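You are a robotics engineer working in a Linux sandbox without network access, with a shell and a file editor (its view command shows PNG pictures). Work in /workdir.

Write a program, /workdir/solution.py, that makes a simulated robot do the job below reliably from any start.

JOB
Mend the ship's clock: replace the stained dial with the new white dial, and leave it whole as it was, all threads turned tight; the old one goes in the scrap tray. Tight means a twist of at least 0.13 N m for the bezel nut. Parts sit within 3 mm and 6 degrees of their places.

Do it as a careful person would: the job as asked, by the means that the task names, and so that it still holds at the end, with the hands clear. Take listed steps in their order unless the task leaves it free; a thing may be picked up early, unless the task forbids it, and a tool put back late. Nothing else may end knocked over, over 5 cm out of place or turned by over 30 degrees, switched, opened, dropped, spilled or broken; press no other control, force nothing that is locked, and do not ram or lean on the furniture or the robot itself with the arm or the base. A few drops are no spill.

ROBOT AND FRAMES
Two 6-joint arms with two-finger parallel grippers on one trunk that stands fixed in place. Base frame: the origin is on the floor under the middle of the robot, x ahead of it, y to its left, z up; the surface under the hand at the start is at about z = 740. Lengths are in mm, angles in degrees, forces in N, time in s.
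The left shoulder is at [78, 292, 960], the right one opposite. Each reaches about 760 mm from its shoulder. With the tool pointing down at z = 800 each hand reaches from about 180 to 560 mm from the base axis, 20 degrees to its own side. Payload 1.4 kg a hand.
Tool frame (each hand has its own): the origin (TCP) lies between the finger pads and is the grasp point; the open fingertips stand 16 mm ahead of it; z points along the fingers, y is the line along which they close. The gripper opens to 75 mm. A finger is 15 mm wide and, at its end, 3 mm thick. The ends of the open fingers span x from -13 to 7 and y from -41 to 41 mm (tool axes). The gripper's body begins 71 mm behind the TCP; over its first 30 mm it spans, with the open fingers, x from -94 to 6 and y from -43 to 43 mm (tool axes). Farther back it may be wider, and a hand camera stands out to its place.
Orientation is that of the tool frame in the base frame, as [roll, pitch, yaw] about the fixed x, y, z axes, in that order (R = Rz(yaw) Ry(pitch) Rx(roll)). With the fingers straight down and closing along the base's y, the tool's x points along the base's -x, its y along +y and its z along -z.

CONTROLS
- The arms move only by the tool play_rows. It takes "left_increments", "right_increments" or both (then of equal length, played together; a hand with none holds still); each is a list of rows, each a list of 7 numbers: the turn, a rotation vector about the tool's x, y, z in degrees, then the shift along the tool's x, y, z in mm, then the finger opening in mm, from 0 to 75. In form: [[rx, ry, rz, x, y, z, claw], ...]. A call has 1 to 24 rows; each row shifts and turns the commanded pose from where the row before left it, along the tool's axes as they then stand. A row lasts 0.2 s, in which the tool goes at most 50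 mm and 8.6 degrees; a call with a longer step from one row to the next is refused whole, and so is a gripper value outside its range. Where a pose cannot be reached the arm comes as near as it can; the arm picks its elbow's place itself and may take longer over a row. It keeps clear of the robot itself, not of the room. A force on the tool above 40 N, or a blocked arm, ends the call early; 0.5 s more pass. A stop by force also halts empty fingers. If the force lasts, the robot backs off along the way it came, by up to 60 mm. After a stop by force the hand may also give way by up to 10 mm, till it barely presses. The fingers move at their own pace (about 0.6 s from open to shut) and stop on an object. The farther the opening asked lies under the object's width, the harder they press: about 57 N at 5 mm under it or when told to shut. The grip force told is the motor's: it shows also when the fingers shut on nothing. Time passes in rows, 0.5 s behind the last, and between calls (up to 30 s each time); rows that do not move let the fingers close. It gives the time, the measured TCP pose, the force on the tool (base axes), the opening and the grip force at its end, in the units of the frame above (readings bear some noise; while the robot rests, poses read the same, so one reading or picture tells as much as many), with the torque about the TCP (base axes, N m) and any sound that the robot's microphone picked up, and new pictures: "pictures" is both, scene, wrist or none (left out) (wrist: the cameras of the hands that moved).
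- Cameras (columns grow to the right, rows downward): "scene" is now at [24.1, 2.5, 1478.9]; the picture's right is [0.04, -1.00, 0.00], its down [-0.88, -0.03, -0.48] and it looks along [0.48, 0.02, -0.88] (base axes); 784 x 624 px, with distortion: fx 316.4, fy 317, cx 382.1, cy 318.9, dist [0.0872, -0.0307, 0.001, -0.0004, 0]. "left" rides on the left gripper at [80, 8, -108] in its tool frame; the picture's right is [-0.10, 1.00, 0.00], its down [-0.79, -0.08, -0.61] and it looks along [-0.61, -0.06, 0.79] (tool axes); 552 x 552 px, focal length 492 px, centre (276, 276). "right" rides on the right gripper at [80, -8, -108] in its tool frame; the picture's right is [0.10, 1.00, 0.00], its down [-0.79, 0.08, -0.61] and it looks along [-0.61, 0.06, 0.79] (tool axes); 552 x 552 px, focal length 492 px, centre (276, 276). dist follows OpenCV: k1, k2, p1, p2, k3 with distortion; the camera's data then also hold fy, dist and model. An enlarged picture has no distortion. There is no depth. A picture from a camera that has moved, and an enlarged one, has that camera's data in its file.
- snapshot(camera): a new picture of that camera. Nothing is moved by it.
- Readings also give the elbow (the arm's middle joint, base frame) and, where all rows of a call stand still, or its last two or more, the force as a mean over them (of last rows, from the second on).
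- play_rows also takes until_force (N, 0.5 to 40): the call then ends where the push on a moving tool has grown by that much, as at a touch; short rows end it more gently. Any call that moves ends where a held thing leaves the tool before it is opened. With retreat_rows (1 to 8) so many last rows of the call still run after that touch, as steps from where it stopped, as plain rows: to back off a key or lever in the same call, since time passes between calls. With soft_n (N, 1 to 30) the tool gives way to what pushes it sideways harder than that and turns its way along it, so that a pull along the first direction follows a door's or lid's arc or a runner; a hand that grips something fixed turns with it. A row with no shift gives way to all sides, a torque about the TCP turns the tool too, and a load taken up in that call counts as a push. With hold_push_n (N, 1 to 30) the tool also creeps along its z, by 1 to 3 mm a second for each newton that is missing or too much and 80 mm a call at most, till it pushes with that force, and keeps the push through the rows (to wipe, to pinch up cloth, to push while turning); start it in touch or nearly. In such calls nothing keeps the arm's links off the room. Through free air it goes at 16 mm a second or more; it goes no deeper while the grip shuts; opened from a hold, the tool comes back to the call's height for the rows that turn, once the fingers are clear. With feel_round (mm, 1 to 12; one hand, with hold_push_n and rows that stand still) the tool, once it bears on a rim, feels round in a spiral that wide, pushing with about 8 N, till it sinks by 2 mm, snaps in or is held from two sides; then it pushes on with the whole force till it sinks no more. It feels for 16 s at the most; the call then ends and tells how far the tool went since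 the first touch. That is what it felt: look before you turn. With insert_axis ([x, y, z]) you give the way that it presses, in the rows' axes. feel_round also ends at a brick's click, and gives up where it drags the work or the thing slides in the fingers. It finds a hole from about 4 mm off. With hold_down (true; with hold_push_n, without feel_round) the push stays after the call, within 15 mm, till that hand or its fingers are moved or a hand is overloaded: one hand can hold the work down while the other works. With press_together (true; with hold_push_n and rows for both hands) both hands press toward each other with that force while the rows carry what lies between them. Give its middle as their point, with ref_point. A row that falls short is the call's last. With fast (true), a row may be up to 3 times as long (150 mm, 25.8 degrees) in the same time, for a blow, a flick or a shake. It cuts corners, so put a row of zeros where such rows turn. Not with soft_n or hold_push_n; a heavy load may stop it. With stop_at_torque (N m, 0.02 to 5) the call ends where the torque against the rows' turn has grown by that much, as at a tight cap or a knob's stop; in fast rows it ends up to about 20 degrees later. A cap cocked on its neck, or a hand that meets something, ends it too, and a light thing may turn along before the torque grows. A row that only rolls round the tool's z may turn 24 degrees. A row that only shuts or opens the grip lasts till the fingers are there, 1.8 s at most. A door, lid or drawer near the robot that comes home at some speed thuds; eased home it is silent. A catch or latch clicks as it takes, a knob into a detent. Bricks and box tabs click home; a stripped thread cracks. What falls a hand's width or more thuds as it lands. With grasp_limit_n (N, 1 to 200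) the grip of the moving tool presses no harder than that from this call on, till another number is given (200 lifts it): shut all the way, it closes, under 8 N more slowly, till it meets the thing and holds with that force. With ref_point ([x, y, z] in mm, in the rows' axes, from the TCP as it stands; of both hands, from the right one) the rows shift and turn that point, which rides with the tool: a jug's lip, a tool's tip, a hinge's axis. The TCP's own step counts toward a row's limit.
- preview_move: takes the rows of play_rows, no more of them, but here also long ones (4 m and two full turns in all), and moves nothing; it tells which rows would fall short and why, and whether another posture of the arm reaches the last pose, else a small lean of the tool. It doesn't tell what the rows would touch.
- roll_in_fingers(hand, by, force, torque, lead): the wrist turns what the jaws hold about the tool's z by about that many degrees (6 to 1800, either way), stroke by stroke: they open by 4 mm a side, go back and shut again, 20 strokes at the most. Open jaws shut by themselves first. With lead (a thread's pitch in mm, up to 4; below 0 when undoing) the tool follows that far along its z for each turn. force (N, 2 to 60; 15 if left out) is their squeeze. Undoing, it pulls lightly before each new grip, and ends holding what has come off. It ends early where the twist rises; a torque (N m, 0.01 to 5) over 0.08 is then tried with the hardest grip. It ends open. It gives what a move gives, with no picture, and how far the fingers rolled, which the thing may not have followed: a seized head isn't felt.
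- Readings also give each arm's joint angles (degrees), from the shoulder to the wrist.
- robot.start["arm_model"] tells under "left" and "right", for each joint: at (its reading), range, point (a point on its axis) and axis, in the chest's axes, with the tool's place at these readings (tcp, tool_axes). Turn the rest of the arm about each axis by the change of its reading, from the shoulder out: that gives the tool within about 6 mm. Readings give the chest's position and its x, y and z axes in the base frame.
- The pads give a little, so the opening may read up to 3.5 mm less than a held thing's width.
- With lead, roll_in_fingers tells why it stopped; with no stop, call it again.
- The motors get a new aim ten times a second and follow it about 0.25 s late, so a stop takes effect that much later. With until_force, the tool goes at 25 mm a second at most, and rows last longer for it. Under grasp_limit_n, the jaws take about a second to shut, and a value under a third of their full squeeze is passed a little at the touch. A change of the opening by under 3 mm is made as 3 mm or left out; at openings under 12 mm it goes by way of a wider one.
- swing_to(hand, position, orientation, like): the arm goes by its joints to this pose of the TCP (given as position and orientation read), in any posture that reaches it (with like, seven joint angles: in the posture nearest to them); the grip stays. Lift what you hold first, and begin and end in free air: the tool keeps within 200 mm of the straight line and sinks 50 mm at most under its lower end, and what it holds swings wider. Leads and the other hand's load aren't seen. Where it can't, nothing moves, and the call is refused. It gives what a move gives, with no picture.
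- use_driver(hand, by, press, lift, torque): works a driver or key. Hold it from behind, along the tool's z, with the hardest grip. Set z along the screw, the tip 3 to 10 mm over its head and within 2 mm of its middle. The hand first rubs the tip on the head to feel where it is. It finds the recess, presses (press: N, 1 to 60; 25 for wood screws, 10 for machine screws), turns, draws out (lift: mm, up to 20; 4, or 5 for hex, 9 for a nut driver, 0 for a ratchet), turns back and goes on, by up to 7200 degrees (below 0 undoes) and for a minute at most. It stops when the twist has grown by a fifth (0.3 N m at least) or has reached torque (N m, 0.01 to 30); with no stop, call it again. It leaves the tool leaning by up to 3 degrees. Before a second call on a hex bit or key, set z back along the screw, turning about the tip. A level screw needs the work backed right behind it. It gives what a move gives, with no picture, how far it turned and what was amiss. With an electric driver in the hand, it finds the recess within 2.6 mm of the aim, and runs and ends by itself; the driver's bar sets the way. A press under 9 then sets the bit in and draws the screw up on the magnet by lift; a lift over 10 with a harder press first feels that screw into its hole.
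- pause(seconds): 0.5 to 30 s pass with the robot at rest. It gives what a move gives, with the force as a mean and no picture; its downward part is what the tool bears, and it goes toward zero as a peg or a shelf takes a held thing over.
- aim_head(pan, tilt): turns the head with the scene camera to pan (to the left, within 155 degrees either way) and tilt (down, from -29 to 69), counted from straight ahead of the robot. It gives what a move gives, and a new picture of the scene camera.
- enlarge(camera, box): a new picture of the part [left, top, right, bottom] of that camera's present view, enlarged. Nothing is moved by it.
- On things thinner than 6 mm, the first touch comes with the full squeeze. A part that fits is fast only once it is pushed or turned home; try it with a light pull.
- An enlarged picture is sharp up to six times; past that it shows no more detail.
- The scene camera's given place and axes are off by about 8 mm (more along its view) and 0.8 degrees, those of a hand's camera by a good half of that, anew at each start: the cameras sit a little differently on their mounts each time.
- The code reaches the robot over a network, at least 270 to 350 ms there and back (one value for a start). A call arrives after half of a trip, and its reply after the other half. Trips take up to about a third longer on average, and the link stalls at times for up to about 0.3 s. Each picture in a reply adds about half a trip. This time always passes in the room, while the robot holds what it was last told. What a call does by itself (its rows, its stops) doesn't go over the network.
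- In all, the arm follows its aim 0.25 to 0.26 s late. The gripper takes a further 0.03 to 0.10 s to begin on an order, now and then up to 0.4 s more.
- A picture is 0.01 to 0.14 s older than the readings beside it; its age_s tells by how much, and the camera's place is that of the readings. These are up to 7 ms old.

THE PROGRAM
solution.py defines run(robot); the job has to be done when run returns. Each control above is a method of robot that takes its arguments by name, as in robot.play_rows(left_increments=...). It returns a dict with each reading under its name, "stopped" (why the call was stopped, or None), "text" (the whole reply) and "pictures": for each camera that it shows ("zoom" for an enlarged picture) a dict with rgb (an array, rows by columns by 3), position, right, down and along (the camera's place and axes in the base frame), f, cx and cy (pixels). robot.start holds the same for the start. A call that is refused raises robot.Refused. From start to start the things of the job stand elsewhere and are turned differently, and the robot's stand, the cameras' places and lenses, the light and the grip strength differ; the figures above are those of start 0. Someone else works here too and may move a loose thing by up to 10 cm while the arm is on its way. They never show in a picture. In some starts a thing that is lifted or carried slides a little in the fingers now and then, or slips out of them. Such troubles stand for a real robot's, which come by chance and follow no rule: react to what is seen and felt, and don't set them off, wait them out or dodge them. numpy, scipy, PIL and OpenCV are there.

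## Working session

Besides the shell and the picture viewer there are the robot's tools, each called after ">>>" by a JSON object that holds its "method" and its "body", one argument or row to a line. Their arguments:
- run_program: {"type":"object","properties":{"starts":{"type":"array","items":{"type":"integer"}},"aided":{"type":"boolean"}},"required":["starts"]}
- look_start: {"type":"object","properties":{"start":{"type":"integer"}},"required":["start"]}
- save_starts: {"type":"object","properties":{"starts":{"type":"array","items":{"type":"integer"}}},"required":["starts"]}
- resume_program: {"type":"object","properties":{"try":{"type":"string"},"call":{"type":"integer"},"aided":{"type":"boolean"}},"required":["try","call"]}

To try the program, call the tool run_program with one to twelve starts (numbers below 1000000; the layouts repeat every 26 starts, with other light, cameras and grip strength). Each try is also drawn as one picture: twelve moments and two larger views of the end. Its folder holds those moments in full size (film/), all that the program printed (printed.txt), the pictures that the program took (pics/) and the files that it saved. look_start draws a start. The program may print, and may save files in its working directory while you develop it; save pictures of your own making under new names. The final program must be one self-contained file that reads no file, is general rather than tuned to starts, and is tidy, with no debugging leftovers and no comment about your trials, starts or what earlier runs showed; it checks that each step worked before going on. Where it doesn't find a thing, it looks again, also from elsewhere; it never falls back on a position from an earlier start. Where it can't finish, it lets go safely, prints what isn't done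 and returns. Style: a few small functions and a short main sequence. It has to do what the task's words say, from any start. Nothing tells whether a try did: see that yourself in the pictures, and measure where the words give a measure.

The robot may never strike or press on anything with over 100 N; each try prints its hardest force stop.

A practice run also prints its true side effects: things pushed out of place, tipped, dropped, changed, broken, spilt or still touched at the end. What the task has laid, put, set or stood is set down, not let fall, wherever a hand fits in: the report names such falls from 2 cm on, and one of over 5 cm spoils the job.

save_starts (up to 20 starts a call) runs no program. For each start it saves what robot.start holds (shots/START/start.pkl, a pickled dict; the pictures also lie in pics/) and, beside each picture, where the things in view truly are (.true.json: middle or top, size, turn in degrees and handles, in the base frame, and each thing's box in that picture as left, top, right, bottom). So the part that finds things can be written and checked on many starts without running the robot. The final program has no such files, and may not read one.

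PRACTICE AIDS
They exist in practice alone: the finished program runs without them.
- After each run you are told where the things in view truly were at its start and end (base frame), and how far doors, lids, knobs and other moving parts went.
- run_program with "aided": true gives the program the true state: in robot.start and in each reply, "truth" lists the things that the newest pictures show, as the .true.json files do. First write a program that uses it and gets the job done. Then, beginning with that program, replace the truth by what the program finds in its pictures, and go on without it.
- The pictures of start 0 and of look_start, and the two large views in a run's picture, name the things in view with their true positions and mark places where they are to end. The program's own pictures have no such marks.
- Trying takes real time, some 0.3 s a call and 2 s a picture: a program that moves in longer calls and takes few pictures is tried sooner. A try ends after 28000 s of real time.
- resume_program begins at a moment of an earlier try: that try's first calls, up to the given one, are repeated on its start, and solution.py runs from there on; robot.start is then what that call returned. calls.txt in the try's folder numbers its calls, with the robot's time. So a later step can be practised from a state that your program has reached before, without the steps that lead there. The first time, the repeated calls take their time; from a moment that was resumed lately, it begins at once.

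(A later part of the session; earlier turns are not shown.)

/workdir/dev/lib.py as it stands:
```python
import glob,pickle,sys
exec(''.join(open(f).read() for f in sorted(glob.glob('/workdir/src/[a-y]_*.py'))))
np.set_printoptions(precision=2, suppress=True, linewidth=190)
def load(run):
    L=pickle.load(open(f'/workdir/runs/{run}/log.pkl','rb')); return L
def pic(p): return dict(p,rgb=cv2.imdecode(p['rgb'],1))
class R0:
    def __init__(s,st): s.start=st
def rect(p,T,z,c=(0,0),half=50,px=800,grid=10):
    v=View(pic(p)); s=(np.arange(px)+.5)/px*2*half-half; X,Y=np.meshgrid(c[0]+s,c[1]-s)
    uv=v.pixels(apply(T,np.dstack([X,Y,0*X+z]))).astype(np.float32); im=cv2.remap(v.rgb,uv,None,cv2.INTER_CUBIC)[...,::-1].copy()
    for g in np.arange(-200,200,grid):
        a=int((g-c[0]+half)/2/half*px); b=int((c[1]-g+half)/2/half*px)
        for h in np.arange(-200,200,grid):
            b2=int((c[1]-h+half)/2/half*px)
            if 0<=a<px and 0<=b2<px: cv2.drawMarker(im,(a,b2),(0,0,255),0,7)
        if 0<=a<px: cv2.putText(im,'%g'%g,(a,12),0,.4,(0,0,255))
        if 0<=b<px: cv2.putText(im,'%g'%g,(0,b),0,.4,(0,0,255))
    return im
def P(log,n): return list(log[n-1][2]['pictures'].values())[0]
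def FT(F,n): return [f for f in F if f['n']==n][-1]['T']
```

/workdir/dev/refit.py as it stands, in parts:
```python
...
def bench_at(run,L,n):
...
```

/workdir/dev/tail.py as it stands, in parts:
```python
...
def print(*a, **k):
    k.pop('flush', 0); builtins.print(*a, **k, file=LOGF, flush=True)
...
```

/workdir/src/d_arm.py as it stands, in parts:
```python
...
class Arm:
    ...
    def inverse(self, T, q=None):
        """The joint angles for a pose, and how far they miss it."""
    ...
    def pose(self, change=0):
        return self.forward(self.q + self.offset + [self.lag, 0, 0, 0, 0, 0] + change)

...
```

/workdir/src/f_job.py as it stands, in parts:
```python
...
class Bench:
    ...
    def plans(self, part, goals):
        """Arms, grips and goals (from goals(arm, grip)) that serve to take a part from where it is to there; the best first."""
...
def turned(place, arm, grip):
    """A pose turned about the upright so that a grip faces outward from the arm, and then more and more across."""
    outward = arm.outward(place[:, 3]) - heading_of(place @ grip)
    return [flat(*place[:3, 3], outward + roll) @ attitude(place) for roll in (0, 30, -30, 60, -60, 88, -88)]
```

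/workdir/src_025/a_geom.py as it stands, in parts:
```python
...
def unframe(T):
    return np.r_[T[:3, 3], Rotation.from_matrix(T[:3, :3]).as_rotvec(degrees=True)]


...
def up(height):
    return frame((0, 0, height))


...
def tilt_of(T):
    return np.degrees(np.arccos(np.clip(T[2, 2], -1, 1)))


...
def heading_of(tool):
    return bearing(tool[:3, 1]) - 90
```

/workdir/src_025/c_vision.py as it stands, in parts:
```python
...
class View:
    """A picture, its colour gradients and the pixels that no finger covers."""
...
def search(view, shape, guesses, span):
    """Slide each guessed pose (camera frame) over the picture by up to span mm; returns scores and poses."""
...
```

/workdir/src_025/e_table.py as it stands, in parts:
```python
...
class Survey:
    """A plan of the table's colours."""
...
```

```bash
cd /workdir; for r in 024_start11 024_start20; do awk '/STEP 3/{p=1} /STEP 4/{p=0} p' runs/$r/log.txt | grep -v "fit@" | cut -c1-200 | head -24; done
```

```text
[101 320s 1161r] STEP 3 take_off bezel
[108 332s 1191r] take bezel rel[-0.09  0.15 -0.   -0.    0.    0.  ] h=-0.0 tip [353.3   97.73  69.44] head -35.0 z [-0.04 -0.07] aim-read [-0.78  2.1  -0.41] F [-1.66, 0.51, 0.25] T [-0.05, -0.22, -0
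[109 334s 1204r]   lift rows 6 [-1.73 -0.11 10.47 -0.44  1.02 -0.14] h=11.3 F [-0.8, 1.0, -3.4]
[110 339s 1222r]   lift rows 19 [ 0.02  2.97 23.52  0.24  0.82 -0.14] h=24.2 F [0.3, 0.1, -2.6]
[110 339s 1222r] lift bezel rel[ 0.02  2.97 23.52  0.24  0.82 -0.14] h=24.2 tip [356.08  98.36  93.59] head -35.1 z [-0.17  0.77] aim-read [-2.77 -0.44  8.42] F [0.3, 0.1, -2.6] T [0.15, -0.05, 0.01] 
[116 350s 1263r] release bezel
[117 350s 1266r] DONE [('clock case', [318, 55, 783], -63, 0), ('glazed bezel', [282, 234, 756], -43, 0), ('bezel nut', [282, -66, 746], 94, 0), ('bezel nut', [408, 152, 746], 107, 0), ('bezel nut', [
[124 363s 1298r] take minute hand rel[-0.1  -0.58  0.    0.    0.    0.  ] h=0.0 tip [321.79  49.55  59.31] head -44.8 z [-0.05 -0.01] aim-read [-2.91  2.79 -0.47] F [0.9, -1.32, 0.65] T [0.02, 0.0, -
   [125 play_rows] heard: pop
[125 365s 1307r]   lift rows 6 [ 0.49 -0.92 15.46 -0.    0.51 -0.02] h=15.5 F [-1.5, 0.7, -1.6]
[125 365s 1307r] lift minute hand rel[ 0.49 -0.92 15.46 -0.    0.51 -0.02] h=15.5 tip [322.1   48.91  74.76] head -44.9 z [-0.47  0.28] aim-read [-0.74  0.39  6.46] F [-1.5, 0.7, -1.6] T [-0.03, -0.02
   [128 play_rows] heard: thud
[128 371s 1325r] DROPPED minute hand [322.96  69.01] 0
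[134 376s 1344r] gauge minute hand -> None tip [324.22  51.51 138.79] head -43.4 z [ 3.44 -3.73] aim-read [-2.49 -1.04  0.55] F [-2.26, 1.79, -0.2] T [-0.06, 0.0, 0.03] w 74.9 0.1
[136 380s 1354r] visit minute hand -> True
[136 380s 1354r] SEEK minute hand [334.11  68.24 781.6 ] yaw -38 tilt 3 ASTRAY [('minute hand', [338, 62, 789], -66, 0)]
[141 392s 1387r]   touch tip [334.29  67.98  54.31] head -41.3 z [ 0.88 -0.32] aim-read [-4.48  2.12 -7.22] F [1.1, -0.1, 5.5] T [-0.01, 0.04, -0.03] w 0.0 31.8
[149 402s 1422r] gauge minute hand -> None tip [324.17  48.98 138.28] head -43.6 z [ 3.52 -3.63] aim-read [-3.07  0.46  1.3 ] F [-2.8, 2.37, -0.41] T [-0.01, 0.0, 0.03] w 74.9 0.0
[151 405s 1432r] visit minute hand -> True
[151 405s 1432r] SEEK minute hand [332.55  67.8  783.2 ] yaw -38 tilt 1 ASTRAY [('minute hand', [338, 62, 789], -66, 0)]
[151 405s 1432r] drag minute hand
[156 418s 1464r]   touch tip [332.73  68.14  54.56] head -40.8 z [2.11 0.31] aim-read [-3.86  2.42 -6.12] F [1.4, -0.9, 4.6] T [-0.04, -0.01, -0.02] w 0.0 34.2
[164 428s 1500r] gauge minute hand -> None tip [324.57  49.76 136.45] head -43.2 z [ 3.88 -3.44] aim-read [-2.65  0.62  2.67] F [-2.26, 2.32, -0.41] T [-0.01, 0.02, -0.01] w 74.9 0.0
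[166 431s 1510r] visit minute hand -> True
[134 382s 1323r] STEP 3 take_off bezel
[141 395s 1360r] take bezel rel[ 0.03 -0.12  0.   -0.    0.    0.  ] h=0.0 tip [441.74 125.88  67.85] head -10.7 z [-0.72 -0.38] aim-read [ 2.64 -1.64 -0.56] F [-2.41, 0.79, 0.39] T [0.02, 0.03, -0.17
[142 397s 1372r]   lift rows 6 [-1.81 -0.13 11.18 -0.07  0.71 -0.34] h=11.8 F [1.4, -0.4, -3.5]
[143 402s 1390r]   lift rows 19 [-5.32  2.89 22.23  0.57  1.48 -0.2 ] h=23.5 F [0.4, 0.1, -2.8]
[143 402s 1390r] lift bezel rel[-5.32  2.89 22.23  0.57  1.48 -0.2 ] h=23.5 tip [438.86 130.37  91.01] head -10.9 z [-1.82  0.77] aim-read [ 2.14 -5.14 10.17] F [0.4, 0.1, -2.8] T [0.21, -0.02, 0.04] 
[149 414s 1432r] release bezel
[150 414s 1434r] DONE [('clock case', [434, 74, 783], -25, 0), ('glazed bezel', [309, -67, 756], -68, 0), ('bezel nut', [459, 196, 746], 157, 0), ('bezel nut', [355, 164, 746], 69, 0), ('bezel nut', [
[157 427s 1465r] take minute hand rel[ 0.05  0.29 -0.    0.    0.    0.  ] h=-0.0 tip [433.08  70.02  59.62] head -5.2 z [ 0.23 -0.18] aim-read [ 3.07 -0.39 -1.48] F [-3.05, 1.44, 0.09] T [0.0, -0.02,
[158 429s 1476r]   lift rows 6 [-1.26  0.77  1.39  0.33  0.65  0.05] h=1.4 F [-4.4, 2.3, -9.1]
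[159 433s 1500r]   lift rows 17 [-1.02  1.11  1.78  0.57  0.9   0.32] h=1.8 F [-2.0, 0.6, -9.5]
[160 438s 1523r]   lift rows 17 [-0.72  1.33  2.09  0.78  0.96  0.47] h=2.1 F [0.6, 0.5, -9.2]
[161 442s 1546r]   lift rows 17 [-0.79  1.21  2.39  0.8   1.06  0.49] h=2.4 F [2.6, -1.2, -9.9]
   [162 play_rows] heard: pop
[162 446s 1561r]   lift rows 17 [-3.56  1.66 36.48 -0.    1.03 -0.27] h=36.5 F [-0.2, 0.7, 1.2]
[162 446s 1561r] lift minute hand rel[-3.56  1.66 36.48 -0.    1.03 -0.27] h=36.5 tip [429.44  71.1   96.09] head -5.5 z [-0.79 -0.27] aim-read [ 2.74 -2.05  1.48] F [-0.2, 0.7, 1.2] T [-0.04, -0.02, 
   [165 play_rows] heard: thud
[165 452s 1581r] DROPPED minute hand [449.41  53.37] 0
[171 458s 1600r] gauge minute hand -> None tip [429.    68.82 141.34] head -31.6 z [ 3.61 -2.8 ] aim-read [ 3.37 -0.11 -1.09] F [-4.3, 2.45, -0.97] T [0.01, 0.02, 0.02] w 74.9 0.0
[173 461s 1610r] visit minute hand -> True
[173 461s 1610r] SEEK minute hand [436.33  55.66 794.56] yaw -23 tilt 173 ASTRAY [('minute hand', [449, 48, 794], -54, 13)]
[178 473s 1635r]   touch tip [435.17  56.64  56.13] head -33.6 z [ 0.2  -0.64] aim-read [ 1.74 -0.63 -4.01] F [1.3, -1.1, 1.4] T [0.06, 0.02, 0.02] w 0.0 42.0
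[186 483s 1671r] gauge minute hand -> None tip [430.62  69.83 140.09] head -31.9 z [ 3.73 -2.91] aim-read [ 1.97 -1.01 -0.05] F [-4.9, 2.71, -0.8] T [-0.05, -0.04, 0.0] w 75.0 0.1
[188 486s 1680r] visit minute hand -> True
[188 486s 1680r] SEEK minute hand [436.03  55.44 793.83] yaw -23 tilt 178 ASTRAY [('minute hand', [449, 48, 794], -54, 13)]
```

```bash
cd /workdir; awk '/STEP 6/{p=1} p' runs/025_start24/log.txt | grep -v "fit@" | cut -c1-230 | head -40; python - <<'E'
import pickle,numpy as np
st,log,F=pickle.load(open('runs/025_start24/log.pkl','rb'))[:3]
import re
L=open('runs/025_start24/log.txt').read()
n0=int(re.search(r'\[(\d+) .*STEP 6',L).group(1))
for n in range(n0,n0+30):
    name,args,r=log[n][:3]
    if name=='play_rows':
        s='left' if 'left_increments' in args else 'right'
        print(n+1,s,np.round(r[s+'_position']),np.round(r[s+'_joint angles']),np.round(r[s+'_force']),r['stopped'], 'OOR' if 'out of reach' in r['text'] else '')
print(st['arm_model']['left']['range'])
E
```

```text
[186 491s 1977r] STEP 6 scrap stained dial
[193 510s 2007r] take stained dial rel[-0.14  0.08 -0.    0.   -0.   -0.  ] h=-0.0 tip [301.06  83.71  48.56] head -45.3 z [ 5.69 -5.88] aim-read [-5.55 -1.49 -1.21] F [0.53, 0.47, 1.54] T [-0.05, 0.04, 0.09] w 2.1 50.1
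[194 512s 2012r]   lift rows 6 [-2.47  0.57 17.79 -0.74  0.38 -0.4 ] h=18.4 F [-1.7, 0.1, -0.3]
[195 516s 2020r]   lift rows 20 [-2.21  1.03 38.48 -0.65  0.33 -0.32] h=39.0 F [0.4, 0.2, -1.6]
[195 516s 2020r] lift stained dial rel[-2.21  1.03 38.48 -0.65  0.33 -0.32] h=39.0 tip [302.39  85.59  87.06] head -45.6 z [ 5.13 -5.42] aim-read [-1.79 -2.02  1.39] F [0.4, 0.2, -1.6] T [-0.04, 0.0, 0.02] w 2.1 49.9
[198 520s 2031r] visit scrap tray -> True
[198 520s 2031r] SEEK scrap tray [560.5   34.82 738.87] yaw 45 tilt 0  [('scrap tray', [574, 34, 748], -45, 0)]
   [203 play_rows] left hand out of reach, approached as far as the arm can: row 3 (row 3: the arm can't take that pose from this posture; short by 5.0 mm and 0.0 degrees) | stops so far: 1, the hardest at 40 N | stopped in row 4 
scrap: stopped in row 4 (left hand): the force on the tool passed its limit at 40 N (the readings are from after the stop); the commanded pose is now the measured one
   [204 play_rows] stops so far: 2, the hardest at 40 N | stopped in row 9 (left hand): the force on the tool passed its limit at 40 N (the readings are from after the stop); the commanded pose is now the measured one
   [205 play_rows] stops so far: 2, the hardest at 40 N
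[206 541s 2071r] visit stained dial -> True
[206 541s 2071r] SEEK stained dial [570.38  33.88 742.23] yaw -176 tilt 1  [('stained dial', [576, 40, 749], -177, 0)]
   [207 play_rows] stops so far: 2, the hardest at 40 N
   [209 play_rows] stops so far: 2, the hardest at 40 N
   [211 play_rows] stops so far: 2, the hardest at 40 N
   [212 play_rows] stops so far: 2, the hardest at 40 N
   [213 play_rows] stops so far: 2, the hardest at 40 N
[213 559s 2098r] take stained dial rel[ 17.49 245.68 -43.5    0.51   0.18 -70.61] h=-43.1 tip [520.52  21.64   6.2 ] head -76.3 z [  4.41 -15.57] aim-read [ -2.93   1.53 -12.88] F [1.27, -0.26, 0.63] T [-0.03, 0.07, -0.03] w 2.1 5
   [214 play_rows] stops so far: 2, the hardest at 40 N
[214 561s 2102r]   lift rows 8 [ 16.7  243.18 -22.86  -0.05   0.02 -70.64] h=-22.8 F [-0.6, 0.0, -1.1]
   [215 play_rows] stops so far: 2, the hardest at 40 N
[215 566s 2111r]   lift rows 21 [ 17.26 243.97   2.5    0.42   0.02 -70.38] h=2.8 F [1.0, -1.1, -0.1]
[215 566s 2111r] lift stained dial rel[ 17.26 243.97   2.5    0.42   0.02 -70.38] h=2.8 tip [518.99  22.15  52.34] head -76.1 z [  4.31 -15.58] aim-read [ 1.77 -0.22 -3.12] F [1.0, -1.1, -0.1] T [-0.01, 0.02, 0.04] w 2.1 50.4
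   [217 play_rows] stops so far: 2, the hardest at 40 N
[218 570s 2122r] visit scrap tray -> False
   [219 play_rows] stops so far: 2, the hardest at 40 N
   [221 play_rows] stops so far: 2, the hardest at 40 N
[222 580s 2144r] visit scrap tray -> False
[222 580s 2144r] visit scrap tray -> False
   [223 play_rows] stops so far: 2, the hardest at 40 N
[224 583s 2152r] visit scrap tray -> False
   [225 play_rows] stops so far: 2, the hardest at 40 N
[226 586s 2159r] visit scrap tray -> False
   [227 play_rows] stops so far: 2, the hardest at 40 N
[228 590s 2167r] visit scrap tray -> True
[228 590s 2167r] SEEK scrap tray [541.43  50.56 741.43] yaw 45 tilt 0  [('scrap tray', [574, 35, 748], -45, 0)]
   [229 play_rows] stops so far: 2, the hardest at 40 N
   [231 play_rows] stops so far: 2, the hardest at 40 N
   [232 play_rows] stops so far: 2, the hardest at 40 N
187 left [309.  84. 850.] [ 40.  18.   0. 114.  37.  88.  -5.] [ 2. -2.  0.] None 
189 left [304.  83. 820.] [ 41.  20.   0. 118.  30.  87.  -4.] [-0. -0.  0.] None 
191 left [302.  83. 812.] [ 41.  22.   0. 118.  29.  87.  -4.] [-1.  1.  1.] None 
192 left [303.  81. 808.] [ 41.  22.   0. 118.  28.  87.  -4.] [-1.  2.  0.] None 
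193 left [303.  81. 808.] [ 41.  22.   0. 119.  27.  87.  -4.] [-0.  0.  2.] None 
194 left [305.  85. 825.] [ 40.  20.   0. 116.  32.  87.  -5.] [-2.  0. -0.] None 
195 left [305.  84. 845.] [ 40.  18.   0. 114.  37.  87.  -4.] [ 0.  0. -2.] None 
197 left [526. 120. 899.] [21. 56.  0. 40. 71. 87. -7.] [-7.  2. -3.] None 
199 left [544.  49. 810.] [ 29.  73.   0.  27.  74.  80. -86.] [-9.  5. -1.] None 
201 left [537.  54. 768.] [ 29.  74.   0.  35.  68.  80. -87.] [ 3. -3.  2.] None 
202 left [541.  52. 767.] [ 29.  77.   0.  29.  71.  80. -87.] [ 1. -0. -0.] None 
203 left [550.  46. 780.] [ 29.  77.   0.  26.  71.  80. -87.] [ 1. -1.  2.] stopped in row 4 (left hand): the force on the tool passed its limit at 40 N (the readings are from after the stop); the commanded pose is now the measured one OOR
204 left [543.  50. 770.] [ 29.  77.   0.  28.  71.  80. -87.] [ 4. -2. -1.] stopped in row 9 (left hand): the force on the tool passed its limit at 40 N (the readings are from after the stop); the commanded pose is now the measured one 
205 left [507.  67. 910.] [27. 58.  0. 34. 74. 88. -1.] [ 2. -1.  0.] None 
207 left [539.  27. 819.] [ 29.  65.   0.  41.  57.  77. -45.] [-4.  2.  0.] None 
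209 left [529.  24. 782.] [ 29.  66.   0.  47.  52.  76. -45.] [ 7. -4. -0.] None 
211 left [531.  22. 783.] [ 30.  66.   0.  47.  51.  76. -45.] [0. 0. 0.] None 
212 left [530.  23. 772.] [ 30.  67.   0.  48.  50.  76. -45.] [-1.  1.  1.] None 
213 left [530.  22. 772.] [ 30.  67.   0.  48.  49.  76. -45.] [ 1. -0.  1.] None 
214 left [529.  24. 793.] [ 30.  66.   0.  46.  54.  76. -45.] [-1.  0. -1.] None 
215 left [529.  24. 818.] [ 30.  64.   0.  43.  57.  76. -45.] [ 1. -1. -0.] None 
[[-148.0, 173.0], [-88.0, 118.0], [0.0, 0.0], [2.0, 175.0], [-88.0, 88.0], [2.0, 178.0], [-118.0, 118.0]]
```

```bash
cd /workdir; cat dev/refit.py | head -60; cat dev/offline.py | head -30
```

```text
# refit: helpers to redo a fit on a logged picture
exec(open('dev/lib.py').read())
def view_of(L,n):
    st,log,F=L; v=View(pic(P(log,n))); f=[f for f in F if f['n']==n][-1]; v.free=cv2.imdecode(f['free'],0); return v,f
def refind(L,n,shape,variants,tries=3,sigma=None,span=None):
    v,f=view_of(L,n); T0=f['T0']
    pose=lambda x: T0@flat(*x[1:4],x[0])@frame(turn=(*x[4:],0))
    return locate(v,shape,pose,f['sigma'] if sigma is None else sigma,span or f['span'],variants,tries)

def bench_at(run,L,n):
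    st,log,F=L; S=pickle.load(open(f'runs/{run}/states.pkl','rb')); k=max(x for x in S if x<n); S=S[k][1]
    b=Bench(R0(st))
    for p,(p.pose,p.out) in zip((*b.parts,b.tray),S['parts']): pass
    vars(b).update(S['b'])
    for a,d in zip(b.arms,S['arms']):
        vars(a).update(d)
        for name,kw,r in log[k:n]:
            if a.side+'_increments' in kw: a.note(r)
    return b
exec(open('dev/lib.py').read())
import time
S=pickle.load(open('tmp/scenes.pkl','rb'))
class Rb:
    def __init__(s,k): s.k=k; s.start=pickle.load(open(f'shots/{k}/start.pkl','rb'))
    def aim_head(s,**k): pass
    def enlarge(s,**k):
        p=pic(S[s.k][0]); K=np.array([[p['f'],0,p['cx']-.5],[0,p['fy'],p['cy']-.5],[0,0,1]]); l,t,r,b=k['box']; z=784/(r-l)
        K2=np.array([[p['f']*z,0,(p['cx']-l)*z-.5],[0,p['f']*z,(p['cy']-t)*z-.5],[0,0,1]])
        m=cv2.initUndistortRectifyMap(K,np.array(p['dist']),None,K2,(784,int((b-t)*z)),cv2.CV_32FC1)
        return dict(pictures=dict(zoom=dict(p,rgb=cv2.remap(p['rgb'],*m,cv2.INTER_CUBIC),f=K2[0,0],cx=K2[0,2]+.5,cy=K2[1,2]+.5)))
Bench.retire=lambda s,but=None:None; Bench.meet=lambda s,*a:s.clock
def bench(k):
    b=Bench(Rb(k)); b.begin(0,55); return b
if __name__=='__main__':
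  ims=[]
  for k in sorted(S):
    t0=time.time(); b=bench(k); T={x['name']:x for x in S[k][2] if 'centre' in x}; c=np.mean([x['centre'] for x in S[k][2] if x['name']=='bezel nut'],0)
    print(k,'clock',b.clock[:2,3]-c[:2],'%.1f'%wrap(yaw_of(b.clock)-T['clock case']['yaw']),'dial',b.new.pose[:2,3]-T['white dial']['centre'][:2],'tray',b.tray.pose[:2,3]-T['scrap tray']['centre'][:2],'%.1f'%((yaw_of(b.tray.pose)-T['scrap tray']['yaw']+45)%90-45),'%.1fs'%(time.time()-t0))
    t=b.table; im=np.dstack([t.leaflets*150+t.white*100,t.mat*120+t.brass*250+t.white*100,t.red*255+t.brass*200+t.things*50]).astype(np.uint8)[::-1,::-1]; ims.append(cv2.resize(im,None,fx=.66,fy=.66,interpolation=cv2.INTER_AREA))
  while len(ims)%5: ims.append(ims[0]*0)
  cv2.imwrite('tmp/a.png',np.vstack([np.hstack(ims[i:i+5]) for i in range(0,len(ims),5)]))
```

```bash
cd /workdir; cat > dev/tray24.py <<'E'
exec(open('dev/refit.py').read())
run='025_start24'; L=load(run); b=bench_at(run,L,187)
S=pickle.load(open(f'runs/{run}/states.pkl','rb'))[186][1]
b.table=Survey.__new__(Survey); vars(b.table).update(S['table']); b.berth=None
print('tray',unframe(b.tray.pose),'offsets',[a.offset for a in b.arms])
def goals(arm,grip): return turned(up(4)@b.tray.pose,arm,grip)
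for arm,grip,goal in islice(b.plans(b.old,goals),12):
    t=goal@grip; print(arm.side,'lean %.0f head %.0f'%(180-tilt_of(t),heading_of(t)),t[:3,3],arm.inverse(t)[0]-arm.offset,arm.inverse(up(38)@t)[0][2]-arm.offset[2], 'take head %.0f'%heading_of(b.pose(b.old)@grip))
E
python dev/tray24.py
```

```text
tray [557.39  37.13 740.     0.     0.    45.55] offsets [array([ 1.43,  2.  , -2.08,  3.73,  2.32,  0.73]), array([ 0.74,  0.24,  0.4 ,  1.78,  0.72, -1.04])]
left lean 8 head -116 [516.51  59.41 764.01] [ 28.63  67.75  45.78  62.24  79.7  -86.5 ] 40.97622486770169 take head -46
left lean 8 head -116 [516.51  59.41 764.01] [ 28.63  67.75  45.78  62.24  79.7  -86.5 ] 40.97622486770148 take head -36
left lean 8 head 60 [515.95  58.34 764.01] [24.25 67.8  45.67 62.3  95.66 85.03] 40.8504711112986 take head -16
left lean 8 head -116 [516.51  59.41 764.01] [ 28.63  67.75  45.78  62.24  79.7  -86.5 ] 40.976224867701426 take head -56
left lean 8 head -116 [516.51  59.41 764.01] [ 28.63  67.75  45.78  62.24  79.7  -86.5 ] 40.97622486770137 take head -26
left lean 8 head 60 [515.95  58.34 764.01] [24.25 67.8  45.67 62.3  95.66 85.03] 40.85047111129882 take head -6
left lean 8 head -116 [516.51  59.41 764.01] [ 28.63  67.75  45.78  62.24  79.7  -86.5 ] 40.976224867702186 take head -66
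left lean 8 head -116 [516.51  59.41 764.01] [ 28.63  67.75  45.78  62.24  79.7  -86.5 ] 40.97622486770151 take head -16
left lean 8 head 60 [515.95  58.34 764.01] [24.25 67.8  45.67 62.3  95.66 85.03] 40.850471111299136 take head 4
left lean 8 head -116 [516.51  59.41 764.01] [ 28.63  67.75  45.78  62.24  79.7  -86.5 ] 40.97622486770233 take head -76
left lean 8 head 60 [515.95  58.34 764.01] [24.25 67.8  45.67 62.3  95.66 85.03] 40.85047111129921 take head -66
left lean 8 head 60 [515.95  58.34 764.01] [24.25 67.8  45.67 62.3  95.66 85.03] 40.850471111298866 take head 14
```

```bash
cd /workdir; awk '/STEP 8/{p=1} p' runs/025_start2/log.txt | grep -v "fit@" | cut -c1-330 | head -24; python - <<'E'
import pickle,numpy as np,glob
# the nearest that the TCP has come to its own base without complaint
res=[]
for f in sorted(glob.glob('runs/02[1-5]_*/log.pkl')):
    st,log,F=pickle.load(open(f,'rb'))[:3]
    for n,(name,args,r) in enumerate(x[:3] for x in log):
        if name=='play_rows':
            s='left' if 'left_increments' in args else 'right'
            p=np.array(r[s+'_position']); d=np.hypot(p[0]-60,p[1]-(300 if s=='left' else -300))
            if d<215: res.append((round(d),f[5:-8],n+1,s,p.round().tolist(),np.round(r[s+'_joint angles']).tolist(),(r['stopped'] or '')[:50],'OOR' if 'out of reach' in r['text'] else ''))
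for x in sorted(res)[:14]: print(*x)
print(len(res))
E
```

```text
[239 600s 2104r] STEP 8 install hour hand
install: the hour hand is not in its place
[244 613s 2121r] visit hour hand -> False
   [247 play_rows] left hand out of reach, approached as far as the arm can: row 8 (row 8: the arm would meet the robot's body; short by 32.0 mm and 7.0 degrees)
[247 622s 2132r] SEEK hour hand [243.87  92.43 740.99] yaw 92 tilt 1  [('hour hand', [193, 159, 744], -51, 0)]
install: a pose was out of reach
[249 624s 2137r] visit hour hand -> False
   [252 play_rows] left hand out of reach, approached as far as the arm can: row 8 (row 8: the arm would meet the robot's body; short by 33.0 mm and 7.0 degrees)
[252 632s 2147r] SEEK hour hand [243.87  92.43 740.99] yaw 92 tilt 1  [('hour hand', [193, 159, 744], -51, 0)]
install: a pose was out of reach
[254 634s 2153r] visit hour hand -> False
   [257 play_rows] left hand out of reach, approached as far as the arm can: row 8 (row 8: the arm would meet the robot's body; short by 32.0 mm and 7.0 degrees)
[257 643s 2163r] SEEK hour hand [243.87  92.43 740.99] yaw 92 tilt 1  [('hour hand', [193, 159, 744], -51, 0)]
install: a pose was out of reach
[259 645s 2168r] visit hour hand -> False
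   [262 play_rows] left hand out of reach, approached as far as the arm can: row 7 (row 7: the arm would meet the robot's body; short by 6.0 mm and 1.0 degrees)
[262 654s 2178r] SEEK hour hand [243.87  92.43 740.99] yaw 92 tilt 1  [('hour hand', [193, 159, 744], -51, 0)]
install: a pose was out of reach
[264 656s 2184r] visit hour hand -> False
   [267 play_rows] left hand out of reach, approached as far as the arm can: row 8 (row 8: the arm would meet the robot's body; short by 33.0 mm and 7.0 degrees)
[267 665s 2194r] SEEK hour hand [243.87  92.43 740.99] yaw 92 tilt 1  [('hour hand', [193, 159, 744], -51, 0)]
install: a pose was out of reach
[267 665s 2194r] GAVE UP install has failed for the hour hand
[268 667s 2197r] end
162 025_start2 247 left [187.0, 200.0, 919.0] [37.0, -22.0, 0.0, 135.0, 58.0, 89.0, 0.0]  OOR
164 025_start2 257 left [193.0, 204.0, 918.0] [36.0, -21.0, 0.0, 135.0, 58.0, 89.0, -2.0]  OOR
165 025_start2 252 left [195.0, 204.0, 916.0] [35.0, -21.0, 0.0, 135.0, 57.0, 89.0, -2.0]  OOR
165 025_start2 267 left [193.0, 203.0, 917.0] [36.0, -21.0, 0.0, 135.0, 58.0, 89.0, -2.0]  OOR
166 025_start2 262 left [197.0, 206.0, 915.0] [34.0, -20.0, 0.0, 135.0, 57.0, 89.0, -2.0]  OOR
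170 024_start0 585 left [211.0, 222.0, 902.0] [28.0, -18.0, 0.0, 137.0, 54.0, 90.0, 1.0]  
171 024_start0 587 left [174.0, 173.0, 899.0] [48.0, -17.0, 0.0, 137.0, 53.0, 90.0, -0.0]  
171 024_start0 643 left [174.0, 172.0, 898.0] [48.0, -16.0, 0.0, 137.0, 53.0, 90.0, -0.0]  
172 024_start0 641 left [215.0, 225.0, 901.0] [26.0, -17.0, 0.0, 136.0, 53.0, 90.0, -0.0]  
187 025_start2 199 left [247.0, 306.0, 900.0] [-3.0, -16.0, 0.0, 135.0, 51.0, 89.0, 1.0]  
191 025_start2 208 left [249.0, 328.0, 779.0] [-18.0, 11.0, 0.0, 145.0, 25.0, 89.0, 46.0]  
191 025_start2 209 left [249.0, 328.0, 802.0] [-19.0, 7.0, 0.0, 143.0, 32.0, 89.0, 45.0]  
194 025_start2 203 left [252.0, 329.0, 775.0] [-18.0, 13.0, 0.0, 145.0, 24.0, 89.0, 46.0]  
194 025_start2 205 left [252.0, 328.0, 764.0] [-18.0, 16.0, 0.0, 145.0, 21.0, 89.0, 46.0]  
23
```

```bash
cd /workdir; grep -H "left the tool" runs/*/log.txt | grep -v "^[^:]*:[a-z_]*: " | cut -c1-150 | head -40; python - <<'E'
exec(open('dev/refit.py').read())
for run in ('025_start24','025_start5','025_start12','025_start14','025_start18','025_start2'):
    L=load(run); st,log,F=L
    import re
    n=int(re.search(r'\[(\d+) .*visit scrap tray',open(f'runs/{run}/log.txt').read()).group(1))
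    v=View(pic(P(log,n))); c=v.colour[...,1].ravel()
    h,e=np.histogram(c,np.arange(-1,3.1,.2)); print(run,(100*h/h.sum()).round().astype(int))
print(e)
E
```

```text
runs/013_start18/log.txt:   [24 play_rows] left hand out of reach, approached as far as the arm can: row 6 (row 6: joint 6 at its end (1 is at the sho
runs/013_start7/log.txt:   [30 play_rows] stopped in row 3 (left hand): the held thing left the tool; the commanded pose is now the measured one
runs/013_start9/log.txt:   [24 play_rows] left hand out of reach, approached as far as the arm can: row 7 (row 7: joint 6 at its end (1 is at the shou
runs/016_start22/log.txt:   [35 play_rows] stopped in row 7 (left hand): the held thing left the tool; the commanded pose is now the measured one
runs/016_start22/log.txt:<run_path>.Trouble: stopped in row 7 (left hand): the held thing left the tool; the commanded pose is now the measured one
runs/016_start8/log.txt:   [34 play_rows] stopped in row 3 (left hand): the held thing left the tool; the commanded pose is now the measured one
runs/016_start8/log.txt:<run_path>.Trouble: stopped in row 3 (left hand): the held thing left the tool; the commanded pose is now the measured one
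runs/020_start11/log.txt:   [62 play_rows] stopped in row 9 (left hand): the held thing left the tool; the commanded pose is now the measured one
runs/020_start11/log.txt:[62 200s 756r]   stroke False [342.75 119.45  86.01] 24 0.0 stopped in row 9 (left hand): the held thing left the tool; the c
runs/020_start16/log.txt:   [369 play_rows] stopped in row 5 (left hand): the held thing left the tool; the commanded pose is now the measured one
runs/021_start3/log.txt:   [37 play_rows] stopped in row 4 (left hand): the held thing left the tool; the commanded pose is now the measured one
runs/021_start6/log.txt:   [72 play_rows] stopped in row 24 (left hand): the held thing left the tool; the commanded pose is now the measured one
runs/021_start6/log.txt:   [219 play_rows] stopped in row 6 (right hand): the held thing left the tool; the commanded pose is now the measured one
runs/024_start20/log.txt:   [66 play_rows] stopped in row 1 (left hand): the held thing left the tool; the commanded pose is now the measured one
runs/024_start20/log.txt:   [80 play_rows] stopped in row 10 (left hand): the held thing left the tool; the commanded pose is now the measured one
runs/024_start20/log.txt:[80 241s 797r]   stroke False [408.91 129.94  87.3 ] 23 0.0 stopped in row 10 (left hand): the held thing left the tool; the 
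runs/025_start19/log.txt:   [233 play_rows] stopped in row 9 (left hand): the held thing left the tool; the commanded pose is now the measured one
025_start24 [ 0  0  0 16  5 40  9 16  0  0  1  2  7  3  1  0  0  0  0  0]
025_start5 [ 0  0  0  7 19 28 12 12  0  1  3 15  2  1  1  0  0  0  0  0]
025_start12 [ 0  0  1 12 25 24 11  5  0  1  6 13  1  1  0  0  0  0  0  0]
025_start14 [ 0  0  0  7  1 37 19 16  0  1  6 10  1  1  1  0  0  0  0  0]
025_start18 [ 0  0  0 17 22 23 16  6  0  0  4  9  1  1  0  0  0  0  0  0]
025_start2 [ 0  0  0 10 18 29 17  6  0  2 11  3  1  1  1  0  0  0  0  0]
[-1.  -0.8 -0.6 -0.4 -0.2 -0.   0.2  0.4  0.6  0.8  1.   1.2  1.4  1.6  1.8  2.   2.2  2.4  2.6  2.8  3. ]
```

```bash
cd /workdir; for x in 020_start16:369 021_start3:37 021_start6:72 021_start6:219 024_start20:66 024_start20:80 025_start19:233; do r=${x%:*}; n=${x#*:}; echo "== $x"; grep -v "fit@" runs/$r/log.txt | awk -v n=$n '/STEP/{s=$0} $0 ~ "\\["n" play_rows" && !d {print s; print prev; p=7; d=1} p>0{print; p--} {prev=$0}' | cut -c1-190; done; echo; grep -l "is not in its place" runs/02[0-5]*/log.txt; grep -h "is not in its place" runs/02[0-5]*/log.txt | sort | uniq -c
```

```text
== 020_start16:369
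[358 767s 2575r] STEP 10 install bezel
[367 784s 2602r] lift bezel rel[-134.12 -125.67  -24.43   -1.4     0.36  -54.91] h=-23.3 tip [377.93 272.77  46.12] head 0.8 z [-0.91  0.34] aim-read [ 2.86 -1.38 11.1 ] F [1.2, 0.1, -4.4] T
   [369 play_rows] stopped in row 5 (left hand): the held thing left the tool; the commanded pose is now the measured one
install: stopped in row 5 (left hand): the held thing left the tool; the commanded pose is now the measured one
[371 790s 2613r] visit bezel -> False
[375 796s 2623r] visit bezel -> True
[382 807s 2638r] take bezel rel[-193.98 -127.85  -45.56   -0.58    0.38  -53.97] h=-45.0 tip [376.29 332.47  23.81] head 1.7 z [-0.84  0.48] aim-read [ 2.27  0.87 -1.3 ] F [-1.67, -0.69, 0.1
[384 811s 2646r] lift bezel rel[-194.14 -131.97  -16.94   -1.39    0.11  -53.91] h=-15.9 tip [372.49 332.87  52.66] head 1.8 z [-1.65  0.66] aim-read [ 3.58 -0.62  7.27] F [-0.1, 0.2, -4.3] 
[393 824s 2676r] hover bezel rel[ 0.5  -0.41 19.69  0.17  0.03  0.29] h=19.8 tip [442.24  99.99  88.5 ] head 58.8 z [ 0.66 -0.9 ] aim-read [ 9.55 -6.36 12.34] F [1.9, 0.2, -3.2] T [0.06, 0.1
== 021_start3:37
[13 29s 57r] STEP 0 unscrew bezel nut
[35 120s 374r] lift bezel nut rel[ 1.37  1.51 30.06  0.27  0.19  2.33] h=30.1 tip [463.36  24.15 113.35] head 76.3 z [1.44 7.15] aim-read [-1.87  0.15  0.33] F [-1.3, 1.5, -0.9] T [0.0, 0.01
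   [37 play_rows] stopped in row 4 (left hand): the held thing left the tool; the commanded pose is now the measured one
unscrew: stopped in row 4 (left hand): the held thing left the tool; the commanded pose is now the measured one
[43 132s 401r] gauge bezel nut -> None tip [449.59  31.33 143.58] head -37.9 z [ 4.56 -3.02] aim-read [-2.37  2.3  -6.33] F [-3.04, 1.18, -0.1] T [0.0, -0.03, 0.01] w 74.5 0.1
[47 143s 417r] visit bezel nut -> False
[49 145s 421r] visit bezel nut -> False
[51 148s 426r] visit bezel nut -> False
[53 151s 430r] visit bezel nut -> False
== 021_start6:72
[48 140s 400r] STEP 1 unscrew bezel nut
[70 224s 645r] lift bezel nut rel[-2.17 -5.06 29.17 -0.99  0.32  0.12] h=29.2 tip [302.01 153.48 114.41] head 81.0 z [-0.86 -0.31] aim-read [ 0.65 -0.79  4.39] F [-0.6, -0.7, -1.3] T [-0.04,
   [72 play_rows] stopped in row 24 (left hand): the held thing left the tool; the commanded pose is now the measured one
unscrew: stopped in row 24 (left hand): the held thing left the tool; the commanded pose is now the measured one
[76 242s 675r] visit bezel nut -> False
[80 250s 687r] visit bezel nut -> True
[80 250s 687r] DONE [('clock case', [273, 101, 783], -96, 0), ('bezel nut', [229, -14, 746], 16, 0), ('bezel nut', [310, -66, 746], 66, 0), ('bezel nut', [197, 109, 822], -96, 0)] [301.95 -7
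[80 250s 687r] STEP 2 unscrew bezel nut
[87 268s 716r] approach bezel nut tip [191.77 104.65  82.83] head -36.1 z [0.33 0.46] aim-read [ 0.06  1.63 -1.4 ] F [0.0, 0.1, 1.3] T [0.03, 0.01, -0.03] w 30.0 0.1
== 021_start6:219
[208 535s 1385r] STEP 7 install white dial
[218 554s 1423r]   lift rows 6 [163.39 149.24 -31.85  -1.41  -0.27 114.15] h=-31.1 F [0.1, 0.4, -0.7]
   [219 play_rows] stopped in row 6 (right hand): the held thing left the tool; the commanded pose is now the measured one
[219 556s 1427r]   lift rows 19 [164.82 149.79 -15.31  -2.15  -0.65 113.92] h=-14.1 F [7.3, 4.3, -1.1]
install: stopped in row 6 (right hand): the held thing left the tool; the commanded pose is now the measured one
[222 562s 1440r] visit white dial -> True
[224 564s 1445r] visit white dial -> True
[232 582s 1482r] take white dial rel[174.93 155.76 -41.39  -0.37   0.02 114.06] h=-41.2 tip [398.22 -46.92   5.29] head -3.1 z [-0.35 -0.34] aim-read [-2.36 -1.8   2.42] F [-3.45, 3.39, 0.87
[233 584s 1488r]   lift rows 5 [173.56 154.57 -30.07  -0.21   0.59 113.65] h=-29.7 F [-2.7, 0.6, -0.4]
== 024_start20:66
[42 129s 448r] STEP 1 unscrew bezel nut
unscrew: the bezel nut is not in the fingers
   [66 play_rows] stopped in row 1 (left hand): the held thing left the tool; the commanded pose is now the measured one
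[73 224s 760r] gauge bezel nut -> [-0.4   0.26  5.56  0.52 -0.4  -0.01] tip [392.49 127.82 137.59] head -31.8 z [ 3.61 -2.39] aim-read [0.72 0.62 2.36] F [2.99, -1.74, -0.28] T [0.04, 0.01, 
[73 224s 760r] SEEK bezel nut [393.48 128.51 821.  ] yaw -26 tilt 0 home [('bezel nut', [459, 196, 746], 157, 0), ('bezel nut', [393, 127, 827], -95, 0), ('bezel nut', [402, 5, 822], -26, 0)
[79 238s 785r] approach bezel nut tip [394.12 127.87  87.94] head -139.4 z [0.03 0.07] aim-read [-1.3  -0.12 -1.79] F [0.2, 0.0, 0.1] T [0.04, 0.04, -0.02] w 30.5 0.1
   [80 play_rows] stopped in row 10 (left hand): the held thing left the tool; the commanded pose is now the measured one
[80 241s 797r]   stroke False [408.91 129.94  87.3 ] 23 0.0 stopped in row 10 (left hand): the held thing left the tool; the commanded pose is now the measured one
unscrew: stopped in row 10 (left hand): the held thing left the tool; the commanded pose is now the measured one
== 024_start20:80
[42 129s 448r] STEP 1 unscrew bezel nut
[79 238s 785r] approach bezel nut tip [394.12 127.87  87.94] head -139.4 z [0.03 0.07] aim-read [-1.3  -0.12 -1.79] F [0.2, 0.0, 0.1] T [0.04, 0.04, -0.02] w 30.5 0.1
   [80 play_rows] stopped in row 10 (left hand): the held thing left the tool; the commanded pose is now the measured one
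[80 241s 797r]   stroke False [408.91 129.94  87.3 ] 23 0.0 stopped in row 10 (left hand): the held thing left the tool; the commanded pose is now the measured one
unscrew: stopped in row 10 (left hand): the held thing left the tool; the commanded pose is now the measured one
[87 250s 825r] gauge bezel nut -> [-0.56  0.2   5.87 -0.27 -0.14 -0.01] tip [389.54 127.22 137.16] head -31.7 z [ 3.32 -2.58] aim-read [2.45 0.33 3.01] F [3.8, -2.45, 0.15] T [-0.01, 0.01, 0
[87 250s 825r] SEEK bezel nut [392.36 128.2  821.  ] yaw -25 tilt 0 home [('bezel nut', [459, 196, 746], 157, 0), ('bezel nut', [392, 127, 827], -107, 0), ('bezel nut', [402, 5, 822], -25, 0
[93 264s 851r] approach bezel nut tip [393.05 127.39  87.67] head -139.5 z [0.39 0.22] aim-read [ 3.15  0.92 -1.25] F [-2.4, 2.7, 0.1] T [-0.01, 0.0, -0.01] w 30.0 0.1
[94 268s 872r]   stroke True [391.05 126.89  87.46] 84 18.2 
== 025_start19:233
[142 406s 1541r] STEP 4 take_off minute hand
[232 632s 2279r]   lift rows 17 [-3.55 -5.04  1.27 -1.8   0.99 -0.8 ] h=1.3 F [1.0, -0.3, -10.5]
   [233 play_rows] stopped in row 9 (left hand): the held thing left the tool; the commanded pose is now the measured one
[233 635s 2287r]   lift rows 17 [-0.58 -1.56 26.47 -0.82  0.2  -0.44] h=26.5 F [-0.5, 0.5, 0.5]
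take_off: stopped in row 9 (left hand): the held thing left the tool; the commanded pose is now the measured one
[240 644s 2306r] gauge minute hand -> [-0.08 -0.15  0.67  0.9  -0.65 -0.27] tip [369.43  19.29 142.25] head -42.0 z [ 3.82 -3.67] aim-read [ 1.88  0.24 -1.76] F [-2.47, 2.32, -1.0] T [-0.03,
[240 644s 2306r] SEEK minute hand [371.79  21.76 796.  ] yaw -94 tilt 0 home [('minute hand', [368, 15, 800], -121, 0)]
[248 663s 2335r] take minute hand rel[-0.09 -0.53 -0.   -0.    0.   -0.  ] h=-0.0 tip [366.84  25.74  61.37] head 75.0 z [2.2  7.59] aim-read [ 1.67 -0.35 -3.6 ] F [-0.86, -0.92, 0.55] T [-0
[249 666s 2342r]   lift rows 7 [ 1.19 -1.79  2.06 -0.24 -0.17  0.26] h=2.1 F [-1.0, -2.3, -9.0]

runs/020_start3/log.txt
runs/020_start8/log.txt
runs/021_start17/log.txt
runs/024_start0/log.txt
runs/024_start20/log.txt
runs/025_start10/log.txt
runs/025_start12/log.txt
runs/025_start19/log.txt
runs/025_start2/log.txt
runs/025_start22/log.txt
runs/025_start24/log.txt
      1 [774 1481s 4326r] GAVE UP the bezel is not in its place
      4 install: the clock is not in its place
      1 install: the hour hand is not in its place
      1 install: the white dial is not in its place
      6 recover: the minute hand is not in its place
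      1 scrap: the clock is not in its place
      5 scrap: the stained dial is not in its place
      1 screw_on: the bezel nut is not in its place
      1 take_off: the bezel is not in its place
      3 take_off: the clock is not in its place
      1 unscrew: the clock is not in its place
```

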